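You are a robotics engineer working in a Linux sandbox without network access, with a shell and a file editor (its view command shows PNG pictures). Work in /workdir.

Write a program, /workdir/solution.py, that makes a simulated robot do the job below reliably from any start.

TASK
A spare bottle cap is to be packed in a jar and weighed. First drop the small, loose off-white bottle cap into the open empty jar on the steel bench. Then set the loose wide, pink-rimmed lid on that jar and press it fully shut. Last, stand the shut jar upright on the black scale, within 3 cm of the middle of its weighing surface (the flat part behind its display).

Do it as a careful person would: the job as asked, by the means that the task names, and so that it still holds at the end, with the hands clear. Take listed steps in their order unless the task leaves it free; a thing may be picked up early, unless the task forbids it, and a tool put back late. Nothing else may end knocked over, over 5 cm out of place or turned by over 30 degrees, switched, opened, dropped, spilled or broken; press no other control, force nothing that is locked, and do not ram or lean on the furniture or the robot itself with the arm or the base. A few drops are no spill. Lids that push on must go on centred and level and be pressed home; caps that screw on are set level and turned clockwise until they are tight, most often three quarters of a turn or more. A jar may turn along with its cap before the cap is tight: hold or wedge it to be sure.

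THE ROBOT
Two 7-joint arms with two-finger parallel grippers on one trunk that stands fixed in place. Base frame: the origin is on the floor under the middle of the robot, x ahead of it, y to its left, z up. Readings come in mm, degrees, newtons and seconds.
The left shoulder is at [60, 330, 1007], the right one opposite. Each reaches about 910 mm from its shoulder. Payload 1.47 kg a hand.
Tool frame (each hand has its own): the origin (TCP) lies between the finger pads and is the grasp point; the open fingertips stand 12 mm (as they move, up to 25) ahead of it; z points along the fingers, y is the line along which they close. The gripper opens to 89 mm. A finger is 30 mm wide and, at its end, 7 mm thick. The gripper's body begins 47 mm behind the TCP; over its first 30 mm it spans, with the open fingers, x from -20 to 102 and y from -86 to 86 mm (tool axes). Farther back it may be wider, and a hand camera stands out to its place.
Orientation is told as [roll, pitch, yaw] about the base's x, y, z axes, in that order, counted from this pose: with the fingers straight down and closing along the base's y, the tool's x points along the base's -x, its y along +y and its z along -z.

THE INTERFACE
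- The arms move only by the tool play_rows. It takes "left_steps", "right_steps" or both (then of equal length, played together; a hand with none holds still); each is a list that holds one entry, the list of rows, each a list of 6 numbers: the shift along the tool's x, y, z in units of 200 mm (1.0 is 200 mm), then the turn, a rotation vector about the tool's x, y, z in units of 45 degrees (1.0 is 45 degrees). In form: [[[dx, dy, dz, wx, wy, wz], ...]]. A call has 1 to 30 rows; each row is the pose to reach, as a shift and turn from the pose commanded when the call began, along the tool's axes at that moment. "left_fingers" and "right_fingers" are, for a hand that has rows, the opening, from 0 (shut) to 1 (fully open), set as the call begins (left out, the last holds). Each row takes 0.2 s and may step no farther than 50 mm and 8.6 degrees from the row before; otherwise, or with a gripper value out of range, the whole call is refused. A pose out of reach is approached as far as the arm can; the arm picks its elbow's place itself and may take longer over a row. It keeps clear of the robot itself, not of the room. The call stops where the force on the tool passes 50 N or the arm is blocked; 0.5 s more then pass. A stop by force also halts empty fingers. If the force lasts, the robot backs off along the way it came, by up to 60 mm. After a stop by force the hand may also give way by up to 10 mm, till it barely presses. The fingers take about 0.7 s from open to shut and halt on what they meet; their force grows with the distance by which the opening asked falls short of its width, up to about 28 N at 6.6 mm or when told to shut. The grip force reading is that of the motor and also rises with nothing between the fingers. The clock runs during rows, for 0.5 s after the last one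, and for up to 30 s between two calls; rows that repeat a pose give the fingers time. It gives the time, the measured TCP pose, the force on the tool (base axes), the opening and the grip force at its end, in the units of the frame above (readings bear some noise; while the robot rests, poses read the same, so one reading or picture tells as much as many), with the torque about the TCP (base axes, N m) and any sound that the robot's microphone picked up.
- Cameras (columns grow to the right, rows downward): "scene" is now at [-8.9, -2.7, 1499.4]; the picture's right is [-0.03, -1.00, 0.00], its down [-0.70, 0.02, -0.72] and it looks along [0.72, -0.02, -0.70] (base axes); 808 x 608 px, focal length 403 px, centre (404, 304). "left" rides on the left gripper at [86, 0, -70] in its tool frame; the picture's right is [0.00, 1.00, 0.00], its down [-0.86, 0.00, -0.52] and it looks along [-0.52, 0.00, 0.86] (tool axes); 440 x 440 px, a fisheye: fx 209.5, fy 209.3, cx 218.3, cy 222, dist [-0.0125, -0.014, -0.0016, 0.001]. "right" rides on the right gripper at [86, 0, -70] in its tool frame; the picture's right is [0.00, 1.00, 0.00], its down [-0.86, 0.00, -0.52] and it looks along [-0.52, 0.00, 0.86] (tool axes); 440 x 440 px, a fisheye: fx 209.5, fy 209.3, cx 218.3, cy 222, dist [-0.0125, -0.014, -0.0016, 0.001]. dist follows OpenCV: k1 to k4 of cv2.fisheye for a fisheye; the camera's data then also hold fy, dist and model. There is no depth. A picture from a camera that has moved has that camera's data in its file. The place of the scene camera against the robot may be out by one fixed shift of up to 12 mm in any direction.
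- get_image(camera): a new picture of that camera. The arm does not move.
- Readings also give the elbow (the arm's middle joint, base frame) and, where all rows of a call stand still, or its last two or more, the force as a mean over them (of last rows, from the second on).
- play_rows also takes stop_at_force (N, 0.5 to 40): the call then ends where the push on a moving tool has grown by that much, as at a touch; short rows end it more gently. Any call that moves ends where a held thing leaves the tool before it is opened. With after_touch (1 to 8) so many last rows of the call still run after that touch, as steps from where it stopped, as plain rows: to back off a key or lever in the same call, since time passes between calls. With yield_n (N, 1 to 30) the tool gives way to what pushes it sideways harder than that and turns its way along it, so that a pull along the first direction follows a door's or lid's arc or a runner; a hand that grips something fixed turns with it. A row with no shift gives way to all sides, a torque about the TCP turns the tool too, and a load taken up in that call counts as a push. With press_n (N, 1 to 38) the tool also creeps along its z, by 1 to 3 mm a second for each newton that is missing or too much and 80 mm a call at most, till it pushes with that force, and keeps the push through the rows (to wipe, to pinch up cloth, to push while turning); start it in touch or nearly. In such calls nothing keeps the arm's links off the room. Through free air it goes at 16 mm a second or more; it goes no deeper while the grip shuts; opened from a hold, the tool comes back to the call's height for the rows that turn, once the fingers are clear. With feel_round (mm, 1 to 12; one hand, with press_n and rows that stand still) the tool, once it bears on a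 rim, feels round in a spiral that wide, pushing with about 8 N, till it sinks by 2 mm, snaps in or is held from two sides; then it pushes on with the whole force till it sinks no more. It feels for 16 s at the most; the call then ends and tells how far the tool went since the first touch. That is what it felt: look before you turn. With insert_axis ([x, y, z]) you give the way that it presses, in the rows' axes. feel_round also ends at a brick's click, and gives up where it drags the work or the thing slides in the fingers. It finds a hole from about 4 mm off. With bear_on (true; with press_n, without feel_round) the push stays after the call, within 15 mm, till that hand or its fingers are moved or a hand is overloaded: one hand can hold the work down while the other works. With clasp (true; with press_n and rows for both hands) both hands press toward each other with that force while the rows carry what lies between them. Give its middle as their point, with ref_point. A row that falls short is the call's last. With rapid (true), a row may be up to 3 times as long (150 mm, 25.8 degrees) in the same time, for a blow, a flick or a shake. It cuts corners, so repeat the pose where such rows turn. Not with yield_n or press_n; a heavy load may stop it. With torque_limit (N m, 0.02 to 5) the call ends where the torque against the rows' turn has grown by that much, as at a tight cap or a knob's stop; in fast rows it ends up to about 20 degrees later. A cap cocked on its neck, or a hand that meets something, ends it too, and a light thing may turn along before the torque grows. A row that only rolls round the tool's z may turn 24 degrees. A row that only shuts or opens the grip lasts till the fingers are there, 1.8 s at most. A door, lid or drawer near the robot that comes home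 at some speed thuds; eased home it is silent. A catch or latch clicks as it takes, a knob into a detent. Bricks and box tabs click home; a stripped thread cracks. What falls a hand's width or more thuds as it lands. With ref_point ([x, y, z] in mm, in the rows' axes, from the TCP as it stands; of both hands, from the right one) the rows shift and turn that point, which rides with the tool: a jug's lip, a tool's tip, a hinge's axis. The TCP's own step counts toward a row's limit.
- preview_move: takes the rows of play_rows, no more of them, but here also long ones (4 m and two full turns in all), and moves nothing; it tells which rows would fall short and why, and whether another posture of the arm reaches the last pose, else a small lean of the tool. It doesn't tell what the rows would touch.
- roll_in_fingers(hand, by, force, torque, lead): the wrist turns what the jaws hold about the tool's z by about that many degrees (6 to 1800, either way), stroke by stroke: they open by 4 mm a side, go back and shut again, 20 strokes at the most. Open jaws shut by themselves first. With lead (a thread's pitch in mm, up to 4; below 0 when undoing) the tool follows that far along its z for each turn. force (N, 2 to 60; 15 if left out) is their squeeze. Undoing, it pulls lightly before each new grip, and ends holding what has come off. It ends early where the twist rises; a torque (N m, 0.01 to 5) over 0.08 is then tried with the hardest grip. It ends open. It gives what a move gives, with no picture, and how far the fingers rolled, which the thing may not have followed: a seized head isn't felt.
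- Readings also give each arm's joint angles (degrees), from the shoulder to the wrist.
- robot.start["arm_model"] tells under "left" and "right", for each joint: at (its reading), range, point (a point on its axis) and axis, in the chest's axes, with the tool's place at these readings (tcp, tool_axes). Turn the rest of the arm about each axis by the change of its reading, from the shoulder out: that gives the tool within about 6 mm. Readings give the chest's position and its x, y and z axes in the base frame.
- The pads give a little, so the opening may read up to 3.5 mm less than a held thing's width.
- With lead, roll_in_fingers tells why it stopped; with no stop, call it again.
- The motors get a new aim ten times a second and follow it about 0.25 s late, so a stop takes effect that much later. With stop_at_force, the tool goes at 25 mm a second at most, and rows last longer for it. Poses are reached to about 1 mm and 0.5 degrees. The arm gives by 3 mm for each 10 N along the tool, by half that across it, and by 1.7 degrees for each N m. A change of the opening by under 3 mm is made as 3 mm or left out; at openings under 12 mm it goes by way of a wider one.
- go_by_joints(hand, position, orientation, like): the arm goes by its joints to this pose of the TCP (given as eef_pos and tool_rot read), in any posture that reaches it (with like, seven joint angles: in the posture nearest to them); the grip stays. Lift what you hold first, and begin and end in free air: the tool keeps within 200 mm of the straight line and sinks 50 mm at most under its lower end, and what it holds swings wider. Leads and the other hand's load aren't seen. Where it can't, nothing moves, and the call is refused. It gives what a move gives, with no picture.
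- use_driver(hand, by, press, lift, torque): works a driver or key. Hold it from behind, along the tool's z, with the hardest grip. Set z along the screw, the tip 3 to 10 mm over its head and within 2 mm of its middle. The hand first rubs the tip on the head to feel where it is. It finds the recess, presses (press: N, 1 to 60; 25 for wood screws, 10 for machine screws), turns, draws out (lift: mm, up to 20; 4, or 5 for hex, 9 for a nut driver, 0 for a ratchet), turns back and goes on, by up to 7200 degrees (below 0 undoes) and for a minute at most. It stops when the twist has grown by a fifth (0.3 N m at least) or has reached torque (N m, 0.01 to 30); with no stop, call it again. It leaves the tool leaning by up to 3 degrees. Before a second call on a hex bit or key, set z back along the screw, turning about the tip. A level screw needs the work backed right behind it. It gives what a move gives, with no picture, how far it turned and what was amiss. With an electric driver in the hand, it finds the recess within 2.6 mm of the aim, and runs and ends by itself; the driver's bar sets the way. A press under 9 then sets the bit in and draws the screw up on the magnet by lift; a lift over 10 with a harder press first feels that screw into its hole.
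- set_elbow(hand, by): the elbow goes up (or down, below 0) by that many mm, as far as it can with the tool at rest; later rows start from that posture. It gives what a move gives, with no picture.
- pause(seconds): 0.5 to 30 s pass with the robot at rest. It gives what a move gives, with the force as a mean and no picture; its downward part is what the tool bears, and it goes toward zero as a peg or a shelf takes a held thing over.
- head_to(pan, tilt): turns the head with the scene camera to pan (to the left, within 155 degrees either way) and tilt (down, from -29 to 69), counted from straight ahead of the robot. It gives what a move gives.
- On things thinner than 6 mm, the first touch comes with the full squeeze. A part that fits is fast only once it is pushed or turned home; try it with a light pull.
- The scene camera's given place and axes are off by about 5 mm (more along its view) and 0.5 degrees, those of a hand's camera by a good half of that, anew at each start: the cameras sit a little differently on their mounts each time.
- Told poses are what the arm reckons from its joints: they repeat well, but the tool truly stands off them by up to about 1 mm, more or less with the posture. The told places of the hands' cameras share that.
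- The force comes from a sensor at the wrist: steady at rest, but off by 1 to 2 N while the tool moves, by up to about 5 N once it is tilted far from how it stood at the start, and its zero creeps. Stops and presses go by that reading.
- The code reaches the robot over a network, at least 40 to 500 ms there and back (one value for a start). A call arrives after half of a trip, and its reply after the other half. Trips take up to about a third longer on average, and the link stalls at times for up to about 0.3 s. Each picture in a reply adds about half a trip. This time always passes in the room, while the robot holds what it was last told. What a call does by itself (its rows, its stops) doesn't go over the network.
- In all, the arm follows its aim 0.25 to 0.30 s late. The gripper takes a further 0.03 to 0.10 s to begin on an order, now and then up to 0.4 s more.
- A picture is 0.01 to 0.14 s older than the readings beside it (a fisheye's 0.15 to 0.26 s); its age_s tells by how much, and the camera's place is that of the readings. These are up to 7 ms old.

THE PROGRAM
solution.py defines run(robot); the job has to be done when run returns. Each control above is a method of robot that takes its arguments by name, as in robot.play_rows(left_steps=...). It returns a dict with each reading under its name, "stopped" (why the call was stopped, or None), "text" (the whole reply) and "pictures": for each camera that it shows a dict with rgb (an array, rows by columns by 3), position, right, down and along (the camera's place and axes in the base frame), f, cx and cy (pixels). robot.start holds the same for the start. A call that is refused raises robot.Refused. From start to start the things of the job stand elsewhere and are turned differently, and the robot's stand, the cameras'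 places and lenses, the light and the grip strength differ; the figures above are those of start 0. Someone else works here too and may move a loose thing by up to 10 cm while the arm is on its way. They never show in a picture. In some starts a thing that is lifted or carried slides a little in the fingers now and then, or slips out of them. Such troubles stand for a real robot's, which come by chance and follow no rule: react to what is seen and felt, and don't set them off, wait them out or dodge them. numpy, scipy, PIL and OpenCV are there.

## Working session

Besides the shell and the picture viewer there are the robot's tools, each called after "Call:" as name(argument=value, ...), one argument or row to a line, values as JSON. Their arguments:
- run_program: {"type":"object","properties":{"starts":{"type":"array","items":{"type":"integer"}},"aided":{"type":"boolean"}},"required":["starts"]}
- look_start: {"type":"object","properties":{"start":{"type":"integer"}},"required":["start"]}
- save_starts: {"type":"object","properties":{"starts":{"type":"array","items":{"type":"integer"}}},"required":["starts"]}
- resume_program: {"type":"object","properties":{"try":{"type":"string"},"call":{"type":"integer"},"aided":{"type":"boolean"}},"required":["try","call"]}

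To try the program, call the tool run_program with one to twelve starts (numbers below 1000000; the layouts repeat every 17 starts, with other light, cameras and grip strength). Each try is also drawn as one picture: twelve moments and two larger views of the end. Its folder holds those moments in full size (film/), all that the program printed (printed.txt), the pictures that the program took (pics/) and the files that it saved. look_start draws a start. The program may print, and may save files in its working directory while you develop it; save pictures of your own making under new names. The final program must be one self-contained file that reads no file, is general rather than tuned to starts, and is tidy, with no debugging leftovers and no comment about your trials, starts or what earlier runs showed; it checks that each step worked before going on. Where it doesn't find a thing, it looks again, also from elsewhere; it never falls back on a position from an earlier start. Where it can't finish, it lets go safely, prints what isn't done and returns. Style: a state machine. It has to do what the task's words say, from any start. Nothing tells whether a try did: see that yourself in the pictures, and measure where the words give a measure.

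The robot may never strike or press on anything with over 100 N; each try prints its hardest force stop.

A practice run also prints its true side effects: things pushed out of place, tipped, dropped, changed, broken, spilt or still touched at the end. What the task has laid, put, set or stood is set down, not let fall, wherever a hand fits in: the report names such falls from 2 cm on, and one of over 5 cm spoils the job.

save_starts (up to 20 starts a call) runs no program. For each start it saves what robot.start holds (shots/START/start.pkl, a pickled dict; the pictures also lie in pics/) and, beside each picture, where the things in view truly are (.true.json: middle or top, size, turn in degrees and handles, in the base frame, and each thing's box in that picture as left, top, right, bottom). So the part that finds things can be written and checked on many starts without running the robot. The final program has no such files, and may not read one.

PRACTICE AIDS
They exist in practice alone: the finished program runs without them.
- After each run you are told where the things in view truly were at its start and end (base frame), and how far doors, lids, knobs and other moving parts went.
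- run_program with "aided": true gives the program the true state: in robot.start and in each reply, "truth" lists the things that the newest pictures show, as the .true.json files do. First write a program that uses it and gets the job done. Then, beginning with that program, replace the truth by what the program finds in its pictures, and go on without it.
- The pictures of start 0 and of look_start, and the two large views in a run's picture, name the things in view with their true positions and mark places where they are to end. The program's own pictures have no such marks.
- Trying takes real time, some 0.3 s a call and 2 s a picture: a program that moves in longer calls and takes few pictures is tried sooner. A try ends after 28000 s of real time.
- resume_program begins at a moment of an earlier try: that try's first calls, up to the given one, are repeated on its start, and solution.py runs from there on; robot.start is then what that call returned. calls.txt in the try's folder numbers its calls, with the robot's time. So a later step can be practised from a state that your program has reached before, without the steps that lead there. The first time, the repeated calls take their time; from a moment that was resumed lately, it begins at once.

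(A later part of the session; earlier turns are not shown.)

```bash
cd /workdir; cat dev/p2_vision.py
```

```text
# ---------------------------------------------------------------- seeing

class View:
    """A picture in which places of the base frame can be looked up."""

    def __init__(self, picture, arm=None):
        self.lens = picture
        self.told_eye = np.array(picture["position"], float)
        self.told_axes = np.array([picture[key] for key in ("right", "down", "along")], float).T
        self.correct(arm.mount if arm else np.zeros(6))
        rgb = cv2.GaussianBlur(np.asarray(picture["rgb"], np.float32), (0, 0), 0.6) + 6.0
        red, green, blue = np.moveaxis(np.log(rgb), -1, 0)
        self.channels = {"light": np.log(rgb.mean(-1)), "pink": red - green, "blue": blue - green,
                         "teal": green - red - np.abs(blue - green)}
        if arm:
            height, width = red.shape
            rows, columns = np.mgrid[:height, :width]
            outside = np.hypot(columns - width / 2, rows - height / 2) > width / 2 - 7
            self.blank(outside | (rows > 0.78 * height))
            for box in finger_boxes(arm.gap):
                self.hide(box_points(box, 20.0) @ arm.axes.T + arm.place, 3)

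    def correct(self, mount):
        """Shift and turn the camera, along its own axes, from where it is told to be."""
        self.eye = self.told_eye + self.told_axes @ mount[:3]
        self.axes = self.told_axes @ turn(mount[3:])

    def pixels(self, points):
        """The columns and rows at which points appear."""
        lens = self.lens
        x, y, z = np.moveaxis((points - self.eye) @ self.axes, -1, 0)
        if lens.get("model") == "fisheye":
            across = np.hypot(x, y) + 1e-9
            angle = np.minimum(np.arctan2(across, z), 1.6)
            scale = angle * np.polyval([*lens["dist"][::-1], 1.0], angle * angle) / across
        else:
            scale = 1.0 / np.maximum(z, 1.0)
        return lens["cx"] + lens["f"] * scale * x, lens["cy"] + lens.get("fy", lens["f"]) * scale * y

    def blank(self, mask):
        for channel in self.channels.values():
            channel[mask] = np.nan

    def hide(self, points, margin=0):
        """Leave out of all further searches what a convex body covers."""
        mask = np.zeros(self.channels["light"].shape, np.uint8)
        hull = cv2.convexHull(np.stack(self.pixels(points), -1).round().astype(np.int32))
        cv2.fillConvexPoly(mask, hull, 1)
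        self.blank(cv2.dilate(mask, np.ones((2 * margin + 1,) * 2, np.uint8)) > 0)

    def sample(self, channel, xy, z):
        """A channel at the places xy and heights z; NaN where they are not seen."""
        z = np.broadcast_to(z, xy.shape[:-1])
        columns, rows = self.pixels(np.concatenate([xy, z[..., None]], -1))
        return ndimage.map_coordinates(self.channels[channel], [rows, columns], order=1, cval=np.nan)

    def grain(self, point):
        """How many mm a pixel covers at a point."""
        return np.linalg.norm(point - self.eye) / self.lens["f"]


def agreement(steps, contrast, needed=0.7):
    """The share of the expected brightness steps that show, along the last axis."""
    votes = np.tanh(steps / contrast)
    seen = np.sum(~np.isnan(votes), axis=-1)
    return np.nansum(votes, axis=-1) / np.maximum(seen, needed * votes.shape[-1])


def likeness(view, name, places, foot):
    """How well the edges of a round thing, standing at height `foot`, show at each place."""
    places, ways = places[:, None], around(24)
    reach = max(2.0, 1.5 * view.grain(at(places.mean(axis=(0, 1)), foot)))

    def ring(channel, radius, height):
        return view.sample(channel, places + radius * ways, foot + height)

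    def step(channel, radius, height):
        return ring(channel, radius - reach, height) - ring(channel, radius + reach, height)

    def outline(channel, radius, low, high):
        facing = np.sum((view.eye[:2] - places) * ways, -1) > radius
        return step(channel, radius, np.where(facing, low, high))

    if name == "cap":
        steps = [outline("light", CAP_TOP_RADIUS, 0.0, CAP_HEIGHT),
                 step("light", CAP_TOP_RADIUS, CAP_HEIGHT),
                 ring("light", 7.0, CAP_HEIGHT) - ring("light", 25.0, 12.0)]
    elif name == "jar":
        rim = ring("light", RIM_RADIUS, JAR_HEIGHT)
        steps = [outline("light", RIM_RADIUS - 1.0, 3.0, JAR_HEIGHT),
                 1.5 * (rim - ring("light", RIM_RADIUS + 1.3 * reach, JAR_HEIGHT)),
                 1.5 * (rim - ring("light", RIM_RADIUS - reach, JAR_HEIGHT))]
    else:
        steps = [0.6 * outline("pink", LID_RADIUS - 0.5, 0.0, LID_HEIGHT - 1.0),
                 -0.6 * step("pink", LABEL_RADIUS, LABEL_HEIGHT)]
    # A corner of something larger matches on most sides, so the worst side counts extra.
    sides = np.stack(steps, -1).reshape(len(places), 6, -1)
    worst = np.where(np.isnan(sides).mean(-1) > 0.5, 1.0, agreement(sides, 0.15, needed=0.5)).min(-1)
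    whole = agreement(np.hstack(steps), 0.15)
    return 0.7 * whole + 0.3 * np.minimum(worst, whole)


def find_round(view, name, places, foot):
    """The best match for a round thing among the places, as (likeness, xy)."""
    scores, peaks = likeness(view, name, places, foot), []
    for _ in range(4):
        peak = places[np.argmax(scores)]
        scores[np.linalg.norm(places - peak, axis=1) < 15.0] = -1.0
        close = grid(peak, 3.0, 0.5)
        sharp = likeness(view, name, close, foot)
        peaks.append((sharp.max(), close[np.argmax(sharp)]))
    return max(peaks, key=lambda peak: peak[0])


def find_scale(view, places, bench, last=None):
    """The black scale, its yaw pointing from the display to the back; or None."""
    top = bench + SCALE_HEIGHT
    usual = np.nanmedian(view.channels["light"])
    face = view.sample("light", places[:, None] + grid((0, 0), 78.0, 19.0), top)
    darkest = np.argsort(-agreement(usual - 0.4 - face, 0.4, needed=0.35))[:500]
    normals = np.repeat(around(4), 8, axis=0)
    rim = (normals + np.tile(np.linspace(-0.75, 0.75, 8), 4)[:, None] * normals[:, ::-1]) * SCALE_HALF

    def match(middles, yaw):
        sides = heading([yaw, yaw + 90])
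        edge, out = middles[:, None] + rim @ sides, normals @ sides
        z = np.where(np.sum((view.eye[:2] - edge) * out, -1) > 0, bench + 3.0, top - 2.0)
        steps = view.sample("light", edge + 5 * out, z) - view.sample("light", edge - 5 * out, z)
        # Both pairs of opposite edges must show, or the place is free to slide.
        pairs = steps.reshape(-1, 2, 2, 8).swapaxes(1, 2).reshape(-1, 2, 16)
        scores = agreement(pairs, 0.6, needed=0.45)
        scores = 0.75 * scores.min(axis=1) + 0.25 * agreement(steps, 0.6, needed=1.0)
        return scores.max(), *middles[np.argmax(scores)], yaw

    yaws = last.yaw + np.arange(-40.0, 41.0, 4.0) if last else np.arange(0.0, 180.0, 4.0)
    _, x, y, yaw = max(match(places[darkest], yaw) for yaw in yaws)
    score, x, y, yaw = max(match(grid((x, y), 9.0, 1.0), yaw + by) for by in range(-4, 5))
    if score < 0.55:
        return None
    if not last:
        ends = [view.sample("light", grid((x, y) - 85.0 * heading(way), 12.0, 3.0), top)
                for way in (yaw, yaw + 180)]
        yaw += 180 * np.argmax([agreement(end - usual + 0.5, 0.5) for end in ends])
    return Prism(np.array([x, y]), 0.0, bench, top + 2.0, SCALE_HALF, yaw)


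def find_bottles(view, places, bench):
    """The tall bottles, told by the blue band of one and the teal cap of the other."""
    def strongest(channel, patch, z):
        colour = view.sample(channel, patch, bench + z) - np.nanmedian(view.channels[channel])
        scores = agreement(colour, 0.8, needed=1.0)
        return scores.max(), places[np.argmax(scores)]

    toward = view.eye[:2] - places
    front = places + 36.0 * toward / np.linalg.norm(toward, axis=1, keepdims=True)
    bottles = []
    score, xy = strongest("blue", front[:, None] + grid((0, 0), 16.0, 6.0), 32.0)
    if score > 0.35:
        bottles += [Prism(xy, 47.0, bench, bench + 165.0), Prism(xy, 24.0, bench, bench + 218.0)]
    score, xy = strongest("teal", places[:, None] + grid((0, 0), 16.0, 6.0), 198.0)
    if score > 0.35:
        bottles.append(Prism(xy, 42.0, bench, bench + 208.0))
    return bottles


def trace_circle(view, name, disc, window):
    """Rays, in the camera's axes, to the label's edge or the jar's rim near a guessed circle."""
    blur = max(0.35, 0.6 * view.grain(disc.middle))
    skirt = int(30 * blur) + 2
    steps = round(10 * window) + skirt
    radii = disc.radius + np.arange(-steps, steps + 1) / 10.0
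    points = disc.middle + (around(72) @ disc.axes[:, :2].T)[:, None] * radii[:, None]
    channel, order, least = ("pink", 1, 0.04) if name == "lid" else ("light", 2, 0.012)
    profiles = view.sample(channel, points[..., :2], points[..., 2])
    response = ndimage.gaussian_filter1d(profiles, 10 * blur, order=order, truncate=3.0)
    response = -response[:, skirt:-skirt] * (-10 * blur) ** order
    whole = ~np.isnan(response).any(axis=1)
    response, points = response[whole], points[whole, skirt:-skirt]
    peak = np.argmax(response, axis=1)
    clear = (peak > 0) & (peak < response.shape[1] - 1) & (response.max(axis=1) > least)
    return (points[np.arange(len(peak)), peak][clear] - view.eye) @ view.axes


def misses(view, rays, disc):
    """By how much each ray passes outside a circle."""
    rays = rays @ view.axes.T @ disc.axes
    eye = (view.eye - disc.middle) @ disc.axes
    return np.linalg.norm(eye[:2] - rays[:, :2] * eye[2] / rays[:, 2:], axis=1) - disc.radius


def measure_circle(view, name, guess):
    """Fit the lid's label, in any pose, or the jar's level rim. Gives (disc, rays) or None."""
    def circle(change):
        if name == "lid":
            axes = turn([*change[3:], 0.0]) @ guess.axes
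            return Disc(guess.middle + change[:3], LABEL_RADIUS, axes)
        return Disc(guess.middle + at(change, 0.0), RIM_RADIUS + change[2], guess.axes)

    def errors(change, rays):
        return np.r_[misses(view, rays, circle(change)), 0.01 * change]

    change = np.zeros(5 if name == "lid" else 3)
    for window in (4.0, 3.0, 2.0, 1.2):
        rays = trace_circle(view, name, circle(change), window)
        if len(rays) < 28:
            return None
        change = optimize.least_squares(errors, change, args=(rays,), loss="cauchy", f_scale=0.3).x
    disc = circle(change)
    on_circle = np.sum(np.abs(misses(view, rays, disc)) < 0.2 + 0.25 * view.grain(disc.middle))
    if on_circle < max(26, 0.65 * len(rays)) or abs(disc.radius - guess.radius) > 3.5:
        return None
    return disc, rays


def fit_mount(studies):
    """How a hand's camera sits on its mount, from labels that it saw from several sides.

    A study is a label's middle and its sightings, each a view and its rays.
    """
    def errors(unknown):
        mount, shifts = unknown[:6], unknown[6:].reshape(-1, 2)
        found = [0.4 * mount / [3.0, 3.0, 4.0, 0.3, 0.3, 0.3]]
        for (middle, sightings), shift in zip(studies, shifts):
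            label = level_disc(middle + at(shift, 0.0), LABEL_RADIUS)
            for view, rays in sightings:
                view.correct(mount)
                found.append(misses(view, rays, label))
        return np.concatenate(found)

    fit = optimize.least_squares(errors, np.zeros(6 + 2 * len(studies)), loss="soft_l1", f_scale=0.4)
    return fit.x[:6], float(np.percentile(np.abs(fit.fun), 85))


class Bench:
    """What is known of the bench and of the things on it."""

    def __init__(self):
        self.height = BENCH_HEIGHT
        self.things = {}
        self.bottles = []
        self.label = None       # the lid's label and the rays to it, if the last picture had it close

    def support(self, xy):
        """The height of the surface at a place."""
        on_scale = "scale" in self.things and self.things["scale"].gap_to(xy) <= 0
        return self.height + SCALE_HEIGHT * on_scale

    def note(self, name, xy, foot=None):
        radius, height = SIZES[name]
        foot = self.support(xy) if foot is None else foot
        self.things[name] = Prism(np.array(xy[:2]), radius, foot, foot + height)

    def covered(self):
        """Whether the lid lies on the jar."""
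        lid = self.things.get("lid")
        return lid is not None and lid.foot - self.support(lid.xy) > 0.7 * SHUT_FOOT

    def pan(self):
        scale = self.things["scale"]
        return scale.xy + PAN_OFFSET * heading(scale.yaw)

    def obstacles(self, skip=()):
        return self.bottles + [thing for name, thing in self.things.items() if name not in skip]

    def area(self, name, span, spacing):
        """The places to search: round a thing's last one, or all that the arms can work on."""
        last = self.things.get(name)
        places = grid(last.xy, span, spacing) if last else grid(WORK_MIDDLE, WORK_RADIUS, spacing)
        return places[(places[:, 0] > WORK_DEPTH[0]) & (places[:, 0] < WORK_DEPTH[1])]

    def search(self, view, name, span, feet):
        """A thing's place and the height that it stands at, or None."""
        places, found = self.area(name, span, 3.0 if name == "lid" else 2.0), []
        for foot in feet:
            in_view = places[~np.isnan(view.sample("light", places, foot + SIZES[name][1]))]
            if len(in_view):
                found.append((*find_round(view, name, in_view, foot), foot))
        best = max(found, key=lambda entry: entry[0], default=(0.0,))
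        return best[1:] if best[0] > LEAST_LIKENESS[name] else None

    def observe_lid(self, view, span):
        last = self.things.get("lid")
        feet = [last.foot if last else self.height]
        if last and view.grain(at(last.xy, last.top)) < FINE_GRAIN:
            feet += [foot for foot in (self.height, self.height + SEATED_FOOT)
                     if abs(foot - last.foot) > 10.0]
        found = self.search(view, "lid", span, feet)
        if not found:
            return False
        xy, foot = found
        guess = level_disc(at(xy, foot + LABEL_HEIGHT), LABEL_RADIUS)
        if view.grain(guess.middle) < FINE_GRAIN:
            self.label = measure_circle(view, "lid", guess)
        if self.label:
            xy, foot = self.label[0].middle[:2], self.label[0].middle[2] - LABEL_HEIGHT
        self.note("lid", xy, foot)
        view.hide(Prism(xy, LABEL_RADIUS, foot + LABEL_HEIGHT, foot + LID_HEIGHT).corners())
        return True

    def observe_jar(self, view, span):
        found = self.search(view, "jar", span, [self.height])
        if not found:
            return False
        rim = level_disc(at(found[0], self.height + JAR_HEIGHT), RIM_RADIUS)
        if view.grain(rim.middle) < FINE_GRAIN:
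            measured = measure_circle(view, "jar", rim)
            if not measured:
                return False
            rim = measured[0]
        # The far wall's lit inside draws the bright line a little toward the camera.
        away = rim.middle[:2] - view.eye[:2]
        self.note("jar", rim.middle[:2] + 0.5 * away / max(np.linalg.norm(away), 1.0), self.height)
        return True

    def observe(self, view, names, span=MOVED_BY):
        """Note where the named things are in a picture. Gives the names of those seen."""
        seen, self.label = set(), None
        if "lid" in names and self.observe_lid(view, span):
            seen.add("lid")
        if "jar" in names and not self.covered() and self.observe_jar(view, span):
            seen.add("jar")
        for name in seen:
            view.hide(self.things[name].corners(), 1)
        if "scale" in names:
            last = self.things.get("scale")
            scale = find_scale(view, self.area("scale", span, 5.0), self.height, last)
            if scale:
                self.things["scale"] = scale
                seen.add("scale")
        if "cap" in names:
            for other in self.obstacles(skip=("cap",)):
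                view.hide(other.corners())
            found = self.search(view, "cap", span, [self.height])
            if found:
                self.note("cap", *found)
                seen.add("cap")
        return seen
```

```bash
cd /workdir; cat dev/p3_motion.py
```

```text
# ---------------------------------------------------------------- moving

@dataclass
class Load:
    """A round thing in the fingers."""
    name: str
    foot: np.ndarray        # the middle of its underside, in the tool's frame
    lean: float             # the hand's lean at which it is level
    origin: np.ndarray      # where its underside was when it was taken

    def axes(self):
        """Its own axes, z upward, in the tool's frame."""
        return tool_axes(0.0, self.lean).T

    def points(self):
        radius, height = SIZES[self.name]
        return self.foot + Prism(np.zeros(2), radius, 0.0, height).corners() @ self.axes().T


class Arm:
    """One arm, moved in the base frame."""

    def __init__(self, robot, hand):
        self.robot, self.hand = robot, hand
        self.side = 1.0 if hand == "left" else -1.0
        self.load = None
        self.parked = False
        self.mount = np.zeros(6)    # the camera's shift and turn on its mount
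        self.studies = []           # the sightings that the mount was worked out from
        self.read(robot.start)
        self.aim, self.aim_axes = self.place, self.axes

    def read(self, reply):
        self.place = np.array(reply[self.hand + "_eef_pos"], float)
        angles = reply[self.hand + "_tool_rot"]
        self.axes = Rotation.from_euler("xyz", angles, degrees=True).as_matrix() @ FINGERS_DOWN
        self.gap = float(reply[self.hand + "_finger_gap"])
        self.force = np.array(reply[self.hand + "_force"], float)
        self.stopped = reply.get("stopped")
        self.heard = str(reply.get("heard") or "")

    def bearing(self, xy):
        way = np.asarray(xy)[:2] - SHOULDERS[self.hand][:2]
        return np.degrees(np.arctan2(way[1], way[0]))

    def reaches(self, place, axes):
        flange = place - 247.0 * axes[:, 2] - SHOULDERS[self.hand]
        along = flange @ axes[:, 2]
        across = np.linalg.norm(flange - along * axes[:, 2])
        return np.hypot(along, across - 76.0) <= ARM_SPAN

    def outline(self, gap):
        """Points on the hand and on its load, in the tool's frame."""
        points = [box_points(box, 25.0) for box in HAND_BOXES + finger_boxes(gap)]
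        return np.vstack(points + ([self.load.points()] if self.load else []))

    def view(self):
        return View(self.robot.get_image(camera=self.hand)["pictures"][self.hand], self)

    def play(self, poses, gap=None, **options):
        """Send poses as rows. True if they were all played."""
        for first in range(0, len(poses), 30):
            chunk = poses[first:first + 30]
            rows = [np.r_[self.aim_axes.T @ (place - self.aim) / 200.0,
                          turn_between(self.aim_axes, axes) / 45.0].tolist()
                    for place, axes in chunk]
            order = {self.hand + "_steps": [rows]}
            if gap is not None:
                order[self.hand + "_fingers"] = float(np.clip(gap / OPEN_GAP, 0, 1))
            self.read(self.robot.play_rows(**order, **options))
            self.parked = False
            # The commanded pose is not told: it lies between the last row and the reading.
            place, axes = chunk[-1]
            trust = 1.0 if self.stopped or np.linalg.norm(self.place - place) > 2.0 else 0.3
            self.aim = place + trust * (self.place - place)
            self.aim_axes = axes @ turn(trust * turn_between(axes, self.axes))
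            if self.load and self.gap < 2 * SIZES[self.load.name][0] - 12.0:
                raise Trouble(f"the {self.load.name} slipped out of the fingers")
            if self.stopped:
                return False
        return True

    def rows_through(self, poses, step):
        """Evenly spaced poses from the commanded one through the given ones."""
        poses = [(self.aim, self.aim_axes)] + list(poses)
        turns = [turn_between(a[1], b[1]) for a, b in zip(poses, poses[1:])]
        lengths = [max(np.linalg.norm(b[0] - a[0]) / step, np.linalg.norm(w) / 7.0, 1e-6)
                   for a, b, w in zip(poses, poses[1:], turns)]
        marks = np.r_[0, np.cumsum(lengths)]
        rows = []
        for mark in np.linspace(0, marks[-1], int(np.ceil(marks[-1])) + 1)[1:]:
            i = min(np.searchsorted(marks, mark), len(lengths)) - 1
            share = (mark - marks[i]) / lengths[i]
            rows.append((poses[i][0] + share * (poses[i + 1][0] - poses[i][0]),
                         poses[i][1] @ turn(share * turns[i])))
        return rows

    def follow(self, poses, step=30.0, gap=None):
        """Go through free air, and make sure that the hand arrived."""
        rows = self.rows_through(poses, step)
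        played = self.play(rows + rows[-1:], gap)
        if not played or np.linalg.norm(self.place - poses[-1][0]) > 8.0:
            raise Trouble(f"the {self.hand} hand did not get where it was sent")

    def move(self, place, axes=None, step=20.0, gap=None):
        self.follow([(place, self.aim_axes if axes is None else axes)], step, gap)

    def rise(self, by, step=15.0):
        self.move(self.aim + by * UP, step=step)

    def settle(self, place, axes, tolerance=0.4):
        """Move, then take out what the reading shows to be left over."""
        self.move(place, axes)
        for _ in range(2):
            if distance(self.place, place) <= tolerance:
                break
            self.aim, self.aim_axes = self.place, self.axes
            self.move(place, axes)

    def lower(self, z, force=3.0, step=2.0):
        """Go straight down to the height z. True if the hand met something first."""
        rows = self.rows_through([(at(self.aim, z), self.aim_axes)], step)
        return not self.play(rows, stop_at_force=force)

    def set_gap(self, gap):
        if gap > self.gap:
            self.load = None
        self.play([(self.aim, self.aim_axes)], gap)

    def grip(self, name, foot, lean):
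        """Shut the fingers on a thing and check its width."""
        self.set_gap(0.0)
        if abs(self.gap - 2 * SIZES[name][0]) > (8.0 if name == "cap" else 4.0):
            raise Trouble(f"the fingers did not close on the {name}")
        self.load = Load(name, self.axes.T @ (foot - self.place), lean, foot)

    def foot(self):
        return self.place + self.axes @ self.load.foot

    def tips(self):
        return self.place[2] - tip_depth(self.axes, self.gap)

    def watch_load(self, view):
        """Measure, by the lid's label, how the load sits in the fingers. Gives the label or None."""
        load = self.load
        rise = LABEL_HEIGHT + (SHUT_FOOT if load.name == "shut jar" else 0.0)
        axes = self.axes @ load.axes()
        middle = self.foot() + rise * axes[:, 2]
        for _ in range(2):
            measured = measure_circle(view, "lid", Disc(middle, LABEL_RADIUS, axes))
            if measured:
                label = measured[0]
                up = self.axes.T @ label.axes[:, 2]
                lean = np.degrees(np.arctan2(-up[0], -up[2]))
                load.lean = lean if abs(lean - load.lean) > 1.2 else load.lean
                load.foot = self.axes.T @ (label.middle - self.place) - rise * load.axes()[:, 2]
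                return label
            _, xy = find_round(view, "lid", grid(middle, 25.0, 2.0), middle[2] - LABEL_HEIGHT)
            middle = at(xy, middle[2])
        return None

    def facing(self, xy, swing, lean):
        """The hand's axes at a place, swung outward from the line to the shoulder."""
        return tool_axes(self.bearing(xy) + self.side * swing, lean)

    def gate(self, y):
        """A pose in front of the bench, above all that stands on it."""
        place = np.array([420.0, y, 1140.0])
        return place, self.facing(place, 30.0, 0.0)

    def park(self):
        """Fold the arm beside the robot, out of the head camera's way."""
        if self.parked:
            return
        place, axes = np.array([330.0, self.side * 400.0, 1200.0]), tool_axes(self.side * 40.0)
        angles = Rotation.from_matrix(axes @ FINGERS_DOWN).as_euler("xyz", degrees=True)
        if self.place[2] < 1150.0 or self.place[0] > 400.0:
            self.move(place, axes, step=40.0)
        try:
            self.read(self.robot.go_by_joints(
                hand=self.hand, position=place.tolist(), orientation=angles.tolist(),
                like=[-14.0, -30.0, 0.0, 100.0, 0.0, 110.0, -150.0]))
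            self.aim, self.aim_axes = self.place, self.axes
        except self.robot.Refused:
            self.move(place, axes, step=40.0)
        self.parked = True


def lowest_height(xy, axes, outline, obstacles, margin):
    """The lowest TCP height at xy that keeps the outline clear of the obstacles."""
    points = outline @ axes.T + at(xy, 0.0)
    height = -np.inf
    for obstacle in obstacles:
        near = obstacle.gap_to(points) < margin
        if near.any():
            height = max(height, obstacle.top + min(margin, 8.0) - points[near, 2].min())
    return height


def room_at(place, axes, outline, obstacles):
    """Roughly how much room the outline has to its sides in this pose."""
    for margin in (35.0, 25.0, 17.0, 11.0, 6.0, 3.0):
        if lowest_height(place, axes, outline, obstacles, margin) <= place[2]:
            return margin
    return 0.0


def plan_route(arm, goal, goal_axes, cruise, outline, obstacles):
    """Poses to the goal that keep to the cruising height and climb only where they must."""
    start, start_axes = arm.aim, arm.aim_axes
    way = goal[:2] - start[:2]
    length = np.linalg.norm(way)
    whole_turn = turn_between(start_axes, goal_axes)
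    shares = np.linspace(0, 1, int(max(length / 12.0, np.linalg.norm(whole_turn) / 10.0)) + 2)
    all_axes = [start_axes @ turn(share * whole_turn) for share in shares]
    behind = np.array([way[1], -way[0]]) / max(length, 1.0)
    behind *= 1.0 if behind[0] >= 0 else -1.0
    # A load is never taken round the front of things, where the bench ends.
    bends = (0.0, 45.0, 80.0) if arm.load else (0.0, -60.0, -130.0)
    best = None
    for bend in bends if length > 40.0 else (0.0,):
        track = start[:2] + np.outer(shares, way) + np.outer(np.sin(np.pi * shares), bend * behind)
        needed = np.array([max(cruise, lowest_height(xy, axes, outline, obstacles, 12.0))
                           for xy, axes in zip(track, all_axes)])
        needed[0], needed[-1] = start[2], goal[2]
        # Beside a tall thing the way must not be asked to climb over it at its ends.
        run = np.r_[0, np.cumsum(np.linalg.norm(np.diff(track, axis=0), axis=1))]
        slope = 2.5 if arm.load else 0.7
        heights = (needed[None, :] - slope * np.abs(run[:, None] - run[None, :])).max(axis=1)
        poses = [(at(xy, z), axes) for xy, z, axes in zip(track, heights, all_axes)]
        if all(arm.reaches(*pose) for pose in poses[1:-1]):
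            cost = run[-1] + 12.0 * np.mean(heights - cruise) + 2.0 * heights.max()
            if best is None or cost < best[0]:
                best = cost, poses
    if best is None:
        raise Trouble(f"the {arm.hand} hand has no free way")
    return best[1] + [(goal, goal_axes)]
```

```bash
cd /workdir; cat dev/p4_job.py
```

```text
# ---------------------------------------------------------------- handling things

class Worker:
    """Looks for things, takes them and sets them down, with one arm at a time."""

    def __init__(self, robot):
        self.robot = robot
        self.arms = [Arm(robot, "right"), Arm(robot, "left")]
        self.arm = None
        self.bench = Bench()
        self.head_error = None      # the head camera's offset, found with a hand's camera

    # Getting about.

    def lean_needed(self, arm, stops):
        """The least lean at which an arm reaches all stops, each (xy, height over the bench)."""
        for lean in LEANS:
            if all(arm.reaches(at(xy, self.bench.height + height), arm.facing(xy, SWINGS[0], lean))
                   for xy, height in stops):
                return lean
        return np.inf

    def best_arm(self, stops):
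        """The arm that reaches the stops most easily, and the lean that it needs."""
        return min(((arm, self.lean_needed(arm, stops)) for arm in self.arms),
                   key=lambda pair: pair[1] - 4.0 * (pair[0] is self.arm))

    def enter(self, arm, y):
        """Bring an arm to the bench, and the other one out of its way."""
        if arm is not self.arm:
            self.leave()
            self.arm = arm
            arm.move(*arm.gate(y), step=40.0, gap=OPEN_GAP)

    def leave(self):
        if self.arm:
            self.go(*self.arm.gate(self.arm.place[1]))
            self.arm = None
        for arm in self.arms:
            arm.park()

    def go(self, goal, axes, gap=None):
        """Move round or over all that stands in the way, with a load as low as may be."""
        arm = self.arm
        cruise = min(arm.aim[2], goal[2])
        if not arm.load and distance(arm.aim, goal) > 30.0:
            cruise = max(cruise, self.bench.height + 90.0)
        outline = arm.outline(max(arm.gap, gap or 0.0))
        route = plan_route(arm, goal, axes, cruise, outline, self.bench.obstacles())
        arm.follow(route, 20.0 if arm.load else 30.0, gap)

    def roomiest(self, xy, place_for, gap, leans, skip):
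        """The hand's axes and lean that leave it most room at the place that `place_for` gives."""
        arm, options = self.arm, []
        outline, obstacles = arm.outline(gap), self.bench.obstacles(skip)
        for lean in leans:
            for swing in SWINGS:
                axes = arm.facing(xy, swing, lean)
                place = place_for(axes)
                if arm.reaches(place, axes) and arm.reaches(place + 25.0 * UP, axes):
                    room = room_at(place, axes, outline, obstacles)
                    options.append((room - 0.3 * lean - 0.01 * swing, room, axes, lean))
        _, room, axes, lean = max(options, key=lambda option: option[0], default=(0, 0, 0, 0))
        if not room:
            raise Trouble(f"the {arm.hand} hand has no room to work there")
        return axes, lean

    # Looking.

    def look(self):
        """Take a picture with the working hand. Gives the view and the names of the things seen."""
        arm = self.arm
        view = arm.view()
        if arm.load:
            if arm.load.name in ("lid", "shut jar"):
                arm.watch_load(view)
            view.hide(arm.load.points() @ arm.axes.T + arm.place, 3)
        names = set(self.bench.things)
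        if not (self.bench.covered() or arm.load and arm.load.name == "shut jar"):
            names.discard("scale")
        return view, self.bench.observe(view, names)

    def look_from(self, xy, shift, height, swing):
        """Look with the empty hand from above xy, shifted ahead and outward. As `look` gives."""
        arm = self.arm
        outline, obstacles = arm.outline(OPEN_GAP), self.bench.obstacles()
        for lean in LEANS:
            axes = arm.facing(xy, swing, lean)
            yaw = arm.bearing(xy) + arm.side * swing
            spot = xy + np.array(shift) @ heading([yaw, yaw + arm.side * 90.0])
            place = at(spot, max(height, lowest_height(spot, axes, outline, obstacles, 20.0)))
            if arm.reaches(place, axes):
                self.go(place, axes, OPEN_GAP)
                return self.look()
        return None, set()

    def find(self, name):
        """Look at a thing; where it is not seen, look from other sides."""
        view, seen = self.look()
        for shift, swing in (((-60.0, 0.0), 20.0), ((-20.0, -70.0), 50.0), ((-20.0, 70.0), 20.0)):
            if name not in seen:
                xy = self.bench.things[name].xy
                view, seen = self.look_from(xy, shift, self.bench.height + 150.0, swing)
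        if name not in seen:
            raise Trouble(f"the {name} was not found near its last place")
        return view

    def overviews(self):
        """Pictures of the whole bench: from the head, then from the hands."""
        for pan, tilt in ((-3.0, 45.0), (-12.0, 50.0)):
            self.leave()
            self.robot.head_to(pan=pan, tilt=tilt)
            view = View(self.robot.get_image(camera="scene")["pictures"]["scene"])
            if self.head_error is not None:
                view.eye -= at(self.head_error, 0.0)
            yield view
        for arm, y in ((self.arms[0], -230.0), (self.arms[0], -60.0), (self.arms[1], 110.0)):
            self.enter(arm, y)
            place, _ = arm.gate(y)
            arm.move(place, arm.facing(place, 20.0, 15.0), step=40.0)
            yield arm.view()

    def study(self, view, sightings):
        """Keep the label, if the last picture had it level, for working out the camera's mount."""
        if self.bench.label and self.bench.label[0].tilt() < 3.0:
            sightings.append((view, self.bench.label[1]))

    def refit(self, sightings):
        """Work out the camera's mount anew. False if the new sightings do not agree."""
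        arm, lid = self.arm, self.bench.things["lid"]
        rise = self.bench.support(lid.xy) - self.bench.height + LABEL_HEIGHT
        studies = arm.studies + [(at(lid.xy, rise + SHUT_FOOT * self.bench.covered()), sightings)]
        mount, error = fit_mount([(middle + self.bench.height * UP, seen) for middle, seen in studies])
        if error > 0.8:
            return False
        arm.mount, arm.studies = mount, studies
        return True

    def calibrate(self):
        """Find how the hand's camera truly sits, by looking at the lid from several sides."""
        things = self.bench.things
        before = {name: thing.xy for name, thing in things.items()}
        for _ in range(3):
            self.look_from(things["lid"].xy, (-25.0, 0.0), things["lid"].foot + 115.0, 20.0)
            sightings = []
            self.study(self.find("lid"), sightings)
            for shift, height, swing in (((0.0, 70.0), 75.0, 20.0), ((0.0, 0.0), 45.0, 20.0),
                                         ((0.0, 0.0), 55.0, 85.0), ((-25.0, -60.0), 85.0, 60.0)):
                view, seen = self.look_from(things["lid"].xy, shift, things["lid"].foot + height, swing)
                if "lid" in seen:
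                    self.study(view, sightings)
            if len(sightings) >= 3 and self.refit(sightings):
                break
        else:
            raise Trouble(f"the {self.arm.hand} camera's pictures of the lid do not agree")
        self.look_from(things["lid"].xy, (-25.0, 0.0), things["lid"].foot + 115.0, 20.0)
        if self.head_error is None:
            shifts = [before[name] - things[name].xy for name in before if name != "scale"]
            self.head_error = np.clip(np.median(shifts, axis=0), -25.0, 25.0)
            for prism in self.bench.bottles + [things["scale"]]:
                prism.xy = prism.xy - self.head_error

    def take_arm(self, stops):
        """Bring in the arm that suits the stops. Gives the lean that it needs."""
        arm, lean = self.best_arm(stops)
        if lean > LEANS[-1]:
            raise Trouble("the things are out of reach")
        self.enter(arm, stops[0][0][1])
        if not arm.studies:
            self.calibrate()
        return lean

    # Taking and setting down.

    def hover_over(self, name, tips, gap, lean, skip, sightings=None):
        """Hold the open hand just over a thing, following it where it has been moved.

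        Gives the axes and the lean for a grip with the tips that far above the thing's foot.
        """
        clearance, width = 65.0, 2 * SIZES[name][0]
        leans = [more for more in LEANS if lean <= more <= max(lean, MOST_LEAN[name])]
        for _ in range(7):
            thing = self.bench.things[name]

            def grip(axes):
                return grip_place(thing.xy, thing.foot + tips, axes, width, max(3.0, -tips + 4.0))

            axes, lean = self.roomiest(thing.xy, grip, gap, leans, skip)
            goal = at(grip(axes), thing.top + clearance + tip_depth(axes, gap))
            while not self.arm.reaches(goal, axes) and goal[2] > thing.top + 45.0:
                goal[2] -= 5.0
            self.go(goal, axes, gap)
            view = self.find(name)
            off = distance(thing.xy, self.bench.things[name].xy)
            stayed = distance(self.arm.place, goal) < 5.0
            if sightings is not None:
                if off > 2.0:
                    sightings.clear()
                self.study(view, sightings)
            if clearance < 20.0 and off < 3.0 and stayed:
                return axes, lean
            clearance = 14.0 if off < 25.0 and stayed else 65.0
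        raise Trouble(f"the {name} does not stay in one place")

    def descend(self, place):
        """Lower the open fingers round a thing."""
        self.arm.move(at(place, self.arm.aim[2]))
        for _ in range(2):
            if not self.arm.lower(place[2], step=4.0):
                return
        raise Trouble("the fingers met something on their way down")

    def lift(self, name, foot, lean, parts):
        """Grip a thing, lift it just clear and check that it came along."""
        self.arm.grip(name, foot, lean)
        for part in parts:
            self.bench.things.pop(part, None)
        self.arm.rise(10.0)
        self.look()

    def carry(self, foot, axes):
        """Bring the load's underside to a place."""
        self.go(foot - axes @ self.arm.load.foot, axes)

    def placing_axes(self, foot, skip):
        """The hand's axes for holding the load level at a place, with room to let go."""
        arm = self.arm
        opening = min(arm.gap + 16.0, OPEN_GAP)
        return self.roomiest(foot, lambda axes: foot - axes @ arm.load.foot, opening,
                             [arm.load.lean], skip)[0]

    def note_load(self):
        """Enter the load among the things on the bench, under the hand."""
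        name, foot = self.arm.load.name, self.arm.foot()
        self.bench.note("jar" if name == "shut jar" else name, foot)
        if name == "shut jar":
            self.bench.note("lid", foot, self.bench.support(foot) + SHUT_FOOT)

    def set_down(self, surface):
        """Lower the load till it stands, let go and lift the hand clear."""
        arm = self.arm
        for force in (2.0, 4.0):
            lowest = min(arm.foot()[2] + 6.0, arm.tips()) - surface
            touched = arm.lower(arm.place[2] - lowest, force, step=1.0)
            if arm.load.name in ("lid", "shut jar"):
                arm.watch_load(arm.view())
            if touched and arm.foot()[2] < surface + 3.0:
                break
        stands = touched and abs(arm.foot()[2] - surface) < 6.0
        name, top = arm.load.name, surface + SIZES[arm.load.name][1]
        self.note_load()
        if name == "lid":
            self.bench.note(name, arm.foot(), surface)
        arm.set_gap(min(arm.gap + 18.0, OPEN_GAP))
        arm.rise(max(top + 20.0 - arm.tips(), 20.0))
        return stands


# ---------------------------------------------------------------- the job

class State(Enum):
    SURVEY = auto()
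    MOVE_JAR = auto()
    FETCH_CAP = auto()
    DROP_CAP = auto()
    CHECK_CAP = auto()
    FETCH_LID = auto()
    SEAT_LID = auto()
    PRESS_LID = auto()
    FETCH_JAR = auto()
    SET_JAR = auto()
    CHECK_JAR = auto()
    RECOVER = auto()
    DONE = auto()


class Job(Worker):
    """The state machine: each state is a method that gives the next state."""

    def __init__(self, robot):
        super().__init__(robot)
        self.cap_lifted = self.packed = self.shut = False

    def run(self):
        state, visits = State.SURVEY, Counter()
        while state is not State.DONE:
            visits[state] += 1
            if visits[state] > (20 if state in (State.SURVEY, State.RECOVER) else 7):
                break
            try:
                state = getattr(self, state.name.lower())()
            except (Trouble, self.robot.Refused) as trouble:
                print(f"{state.name}: {trouble}")
                state = State.RECOVER
        self.finish(state is State.DONE)

    def finish(self, done):
        for step in (self.let_go, self.leave):
            try:
                step()
            except (Trouble, self.robot.Refused) as trouble:
                print(f"While clearing the hands: {trouble}")
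        steps = (("dropping the cap into the jar", self.packed), ("pressing the lid shut", self.shut),
                 ("standing the jar on the scale", done))
        left = [step for step, finished in steps if not finished]
        print("Not done: " + "; ".join(left) if left else "The shut jar stands on the scale.")

    def off_pan(self):
        return distance(self.bench.things["lid"].xy, self.bench.pan())

    def survey(self):
        """Find everything from afar and choose the next step."""
        bench = self.bench
        wanted = {"lid", "scale"} | (set() if bench.covered() else {"jar"})
        wanted |= set() if self.packed else {"cap"}
        missing = set(wanted)
        for view in self.overviews():
            if not bench.bottles:
                bench.bottles = find_bottles(view, bench.area("bottles", 0.0, 4.0), bench.height)
            missing -= bench.observe(view, wanted if self.arm is None else missing, 2 * MOVED_BY)
            if not missing - ({"cap"} if self.cap_lifted else set()):
                break
        if not wanted - {"cap"} <= set(bench.things) or "cap" in missing and not self.cap_lifted:
            raise Trouble("not found: " + ", ".join(sorted(missing)))
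        if not self.packed:
            return State.CHECK_CAP if "cap" in missing else State.FETCH_CAP
        if not self.shut:
            return State.PRESS_LID if bench.covered() else State.FETCH_LID
        return State.DONE if not missing and self.off_pan() < 20.0 else State.FETCH_JAR

    def move_jar(self):
        """Set the jar where both arms reach it well."""
        bench, covered = self.bench, self.bench.covered()
        name, seen = ("shut jar", "lid") if covered else ("jar", "jar")
        xy = bench.things[seen].xy
        spots = grid(EASY_PLACE, 120.0, 10.0)
        spots = spots[spots[:, 0] >= min(thing.xy[0] for thing in bench.things.values())]
        room = np.min([other.gap_to(spots) for other in bench.obstacles(("jar", seen))], axis=0)
        spot = spots[np.argmax(np.minimum(room, 75.0) - 0.2 * np.linalg.norm(spots - EASY_PLACE, axis=1))]
        lean = self.take_arm([(xy, 95.0), (spot, 95.0)])
        self.take_jar(name, seen, lean)
        foot = at(spot, bench.height + 8.0)
        self.carry(foot, self.placing_axes(foot, ()))
        self.set_down(bench.height)
        return State.SURVEY

    def take_jar(self, name, seen, lean):
        bench = self.bench
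        tips = JAR_GRIP - (SHUT_FOOT if seen == "lid" else 0.0)
        axes, lean = self.hover_over(seen, tips, OPEN_GAP, lean, ("jar", seen))
        xy, foot = bench.things[seen].xy, bench.things[seen].foot + tips - JAR_GRIP
        self.descend(grip_place(xy, foot + JAR_GRIP, axes, 2 * SIZES[name][0], 20.0))
        self.lift(name, at(xy, foot), lean, ("jar", seen))

    def sight_jar(self, foot, aside):
        """With a load in the hand, measure the jar's rim from beside it. Gives the hand's axes."""
        arm, bench, sides = self.arm, self.bench, None
        for _ in range(6):
            jar = bench.things["jar"].xy
            axes = self.placing_axes(at(jar, bench.height + foot - 12.0), ("jar",))
            spots = [at(jar + side * aside * axes[:2, 1], bench.height + foot) for side in (-1, 1)]
            spots.sort(key=lambda spot: distance(spot, arm.foot()), reverse=sides == "other")
            outline, obstacles = arm.outline(arm.gap), bench.obstacles()
            for spot in spots:
                place = spot - axes @ arm.load.foot
                if arm.reaches(place, axes) and room_at(place, axes, outline, obstacles) > 5.0:
                    break
            else:
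                raise Trouble("there is no room to look at the jar")
            self.carry(spot, axes)
            sides = "same" if "jar" in self.look()[1] else "other"
            if sides == "same" and distance(jar, bench.things["jar"].xy) < 6.0:
                return axes
        raise Trouble("the jar was not found near its last place")

    def fetch_cap(self):
        bench = self.bench
        stops = [(bench.things["cap"].xy, 65.0), (bench.things["jar"].xy, 105.0)]
        if self.best_arm(stops)[1] > MOST_LEAN["lid"] >= self.best_arm(stops[:1])[1]:
            return State.MOVE_JAR
        axes, lean = self.hover_over("cap", CAP_GRIP, 58.0, self.take_arm(stops), ("cap",))
        cap = bench.things["cap"]
        self.descend(grip_place(cap.xy, cap.foot + CAP_GRIP, axes, 2 * CAP_RADIUS, 6.0))
        self.lift("cap", at(cap.xy, cap.foot), lean, ("cap",))
        self.cap_lifted = True
        return State.DROP_CAP

    def drop_cap(self):
        """Let the cap go in the jar's mouth; the fingers have no room to open inside."""
        arm, bench = self.arm, self.bench
        axes = self.sight_jar(JAR_HEIGHT + 12.0, 75.0)
        jar = bench.things["jar"].xy
        self.carry(at(jar, bench.height + JAR_HEIGHT + 12.0), axes)
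        if "jar" in self.look()[1] and distance(jar, bench.things["jar"].xy) > 5.0:
            return State.DROP_CAP
        if arm.lower(bench.height + JAR_HEIGHT + 3.0 + tip_depth(axes, arm.gap)):
            arm.rise(20.0)
            raise Trouble("the cap met the jar's rim")
        self.bench.note("cap", jar)
        arm.set_gap(44.0)
        arm.rise(25.0)
        return State.CHECK_CAP

    def check_cap(self):
        """The cap cannot be told from the jar's white inside, so feel for it."""
        bench = self.bench
        lean = self.take_arm([(bench.things["jar"].xy, 100.0)])
        axes, _ = self.hover_over("jar", JAR_HEIGHT, 44.0, lean, ("jar", "cap"))
        arm = self.arm
        probe = grip_place(bench.things["jar"].xy, bench.height + 16.0, axes, 0.0, 14.0)
        arm.move(at(probe, bench.height + JAR_HEIGHT + 12.0 + tip_depth(axes, 0.0)), gap=0.0)
        arm.set_gap(0.0)
        for force in (2.0, 4.0):
            touched = arm.lower(probe[2], force, step=2.0)
            depth = bench.height + JAR_HEIGHT - arm.tips()
            if not touched or depth > 8.0:
                break
        arm.rise(depth + 20.0)
        if not touched or depth < 8.0:
            raise Trouble("the cap was not felt in the jar")
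        self.packed = True
        del bench.things["cap"]
        return State.FETCH_LID

    def fetch_lid(self):
        bench = self.bench
        stops = [(bench.things["lid"].xy, 45.0), (bench.things["jar"].xy, 95.0)]
        if self.best_arm(stops)[1] > MOST_LEAN["lid"] >= self.best_arm(stops[:1])[1]:
            if not bench.covered():
                return State.MOVE_JAR
        sightings = []
        skip = ("lid", "jar") if bench.covered() else ("lid",)
        axes, lean = self.hover_over("lid", 1.0, OPEN_GAP, self.take_arm(stops), skip, sightings)
        arm, lid = self.arm, bench.things["lid"]
        foot = lid.foot
        if abs(foot - bench.height) < 4.0:
            # The lid is so flat that the bench's height is first felt beside it.
            arm.move(at(grip_place(lid.xy, foot, axes, 2 * LID_RADIUS), arm.aim[2]))
            for _ in range(3):
                touched = arm.lower(foot - 8.0 + tip_depth(axes, OPEN_GAP))
                if arm.tips() < foot + 4.0:
                    break
            if not touched or arm.tips() > foot + 4.0:
                raise Trouble("the fingers did not come down beside the lid")
            foot = bench.height = arm.tips()
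            arm.move(grip_place(lid.xy, foot + 1.0, axes, 2 * LID_RADIUS))
            self.study(self.look()[0], sightings)
            if distance(lid.xy, bench.things["lid"].xy) > 4.0:
                raise Trouble("the lid has been moved")
            self.refit(sightings)
        else:
            self.descend(grip_place(lid.xy, foot + 1.0, axes, 2 * LID_RADIUS))
        self.lift("lid", at(lid.xy, foot), lean, ("lid",))
        return State.SEAT_LID

    def tap(self, xy, yaw):
        """Set the held lid lightly on the rim, level and centred on xy. Gives its foot or None."""
        arm, bench = self.arm, self.bench
        axes = tool_axes(yaw, arm.load.lean)
        arm.settle(at(xy, bench.height + JAR_HEIGHT + 3.0) - axes @ arm.load.foot, axes)
        touched = arm.lower(arm.place[2] - 12.0, force=1.5, step=1.0)
        arm.watch_load(arm.view())
        return arm.foot() if touched else None

    def seat_lid(self):
        """Tap the lid on the rim, each time at the likeliest middle left, till it slides over."""
        arm, bench = self.arm, self.bench
        shifts = grid((0.0, 0.0), 3.5, 0.25)

        def fits(shift):
            return special.expit((0.75 - np.linalg.norm(shifts - shift, axis=-1)) / 0.2)

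        axes = self.sight_jar(JAR_HEIGHT + 10.0, 88.0)
        yaw = np.degrees(np.arctan2(-axes[0, 1], axes[1, 1]))
        jar = bench.things["jar"].xy
        self.carry(at(jar, bench.height + JAR_HEIGHT + 10.0), axes)
        arm.watch_load(arm.view())
        belief = 1.0 / (1.0 + np.sum(shifts ** 2, axis=1) / 0.9 ** 2) ** 2
        for _ in range(12):
            foot = self.tap(jar + shifts[np.argmax(fits(shifts[:, None]) @ belief)], yaw)
            if foot is not None and abs(foot[2] - bench.height - SEATED_FOOT) < 1.8:
                bench.note("lid", foot, foot[2])
                arm.set_gap(OPEN_GAP)
                arm.rise(25.0)
                return State.PRESS_LID
            if foot is None:
                break
            belief *= 1.0 - 0.9 * fits(foot[:2] - jar)
            arm.rise(3.0)
        arm.rise(bench.height + JAR_HEIGHT + 10.0 - arm.foot()[2])
        return State.SEAT_LID

    def press_lid(self):
        """Press the seated lid home with the shut fingertips."""
        bench = self.bench
        lean = self.take_arm([(bench.things["lid"].xy, 100.0)])
        axes, lean = self.hover_over("lid", LID_HEIGHT, OPEN_GAP, lean, ("lid", "jar"))
        arm, lid = self.arm, bench.things["lid"]
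        if not (bench.label and bench.label[0].tilt() < 2.5
                and abs(lid.foot - bench.height - SEATED_FOOT) < 2.2):
            return State.FETCH_LID
        # With a lean, the fingertips' lower corner does the pressing.
        spot = lid.xy + np.sign(axes[2, 0]) * min(lean * 5.0, 14.0) * axes[:2, 0]
        above = grip_place(spot, lid.top + 6.0, axes, 0.0, 0.0)
        arm.move(at(above, max(arm.aim[2], above[2] + 4.0)))
        arm.set_gap(0.0)

        def push(force):
            arm.move(above)
            arm.lower(above[2] - 16.0 - force, force, step=1.0 if force < 5.0 else 1.5)
            return arm.tips() - bench.height

        before, snapped = push(3.0), False
        for force in (14.0, 24.0, 34.0):
            push(force)
            snapped = snapped or "snap" in arm.heard
            if snapped and force > 20.0:
                break
        after = push(3.0)
        arm.rise(30.0)
        self.shut = after < SHUT_FOOT + LID_HEIGHT + (1.5 if snapped or before - after > 0.7 else 0.4)
        return State.FETCH_JAR if self.shut else State.FETCH_LID

    def fetch_jar(self):
        bench = self.bench
        stops = [(bench.things["lid"].xy, 95.0), (bench.pan(), 80.0)]
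        if self.best_arm(stops)[1] > MOST_LEAN["jar"]:
            return State.MOVE_JAR
        bench.note("jar", bench.things["lid"].xy)
        lean = self.take_arm(stops)
        self.look_from(bench.things["scale"].xy, (-100.0, 0.0), bench.height + 160.0, 20.0)
        self.take_jar("shut jar", "lid", lean)
        return State.SET_JAR

    def set_jar(self):
        """Carry the jar to the weighing surface, making sure of the scale's place on the way."""
        bench = self.bench
        height = bench.height + SCALE_HEIGHT
        for _ in range(4):
            pan = bench.pan()
            axes = self.placing_axes(at(pan, height), ("scale",))
            self.carry(at(pan - 25.0 * heading(bench.things["scale"].yaw), height + 12.0), axes)
            if "scale" not in self.look()[1]:
                self.carry(at(pan - 50.0 * heading(bench.things["scale"].yaw), height + 25.0), axes)
                if "scale" not in self.look()[1]:
                    raise Trouble("the scale was not found near its last place")
            if distance(pan, bench.pan()) < 12.0:
                break
        else:
            raise Trouble("the scale does not stay in one place")
        foot = at((pan + bench.pan()) / 2, height + 12.0)
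        self.carry(foot, self.placing_axes(foot - 12.0 * UP, ("scale",)))
        if not self.set_down(height):
            raise Trouble("the jar did not meet the scale where it should")
        return State.CHECK_JAR

    def check_jar(self):
        """See that the shut jar stands upright in the middle of the weighing surface."""
        bench = self.bench
        self.look_from(bench.pan(), (-60.0, 0.0), bench.height + 150.0, 20.0)
        self.find("lid")
        if not bench.covered():
            self.shut = False
        elif not bench.label or bench.label[0].tilt() > 5.0 or self.off_pan() > 15.0:
            return State.FETCH_JAR
        return State.SURVEY

    def let_go(self):
        """Put back what the hand holds, and lift it clear."""
        arm, bench = self.arm, self.bench
        if arm is None:
            return
        if arm.load and arm.gap > 2 * SIZES[arm.load.name][0] - 12.0:
            origin = arm.load.origin
            try:
                self.look()
                self.carry(origin + 10.0 * UP, self.placing_axes(origin, ("jar", "scale")))
                self.set_down(origin[2])
            except (Trouble, self.robot.Refused):
                if arm.load and arm.gap > 2 * SIZES[arm.load.name][0] - 12.0:
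                    self.set_down(bench.support(arm.foot()))
        if arm.load:
            self.note_load()
            arm.load = None
        if 3.0 < arm.gap < OPEN_GAP - 3.0:
            arm.set_gap(arm.gap + 16.0)
        arm.rise(max(bench.height + 110.0 - arm.place[2], 5.0))
        arm.set_gap(OPEN_GAP)

    def recover(self):
        self.let_go()
        if self.arm:
            self.look()
        return State.SURVEY


def run(robot):
    Job(robot).run()
```

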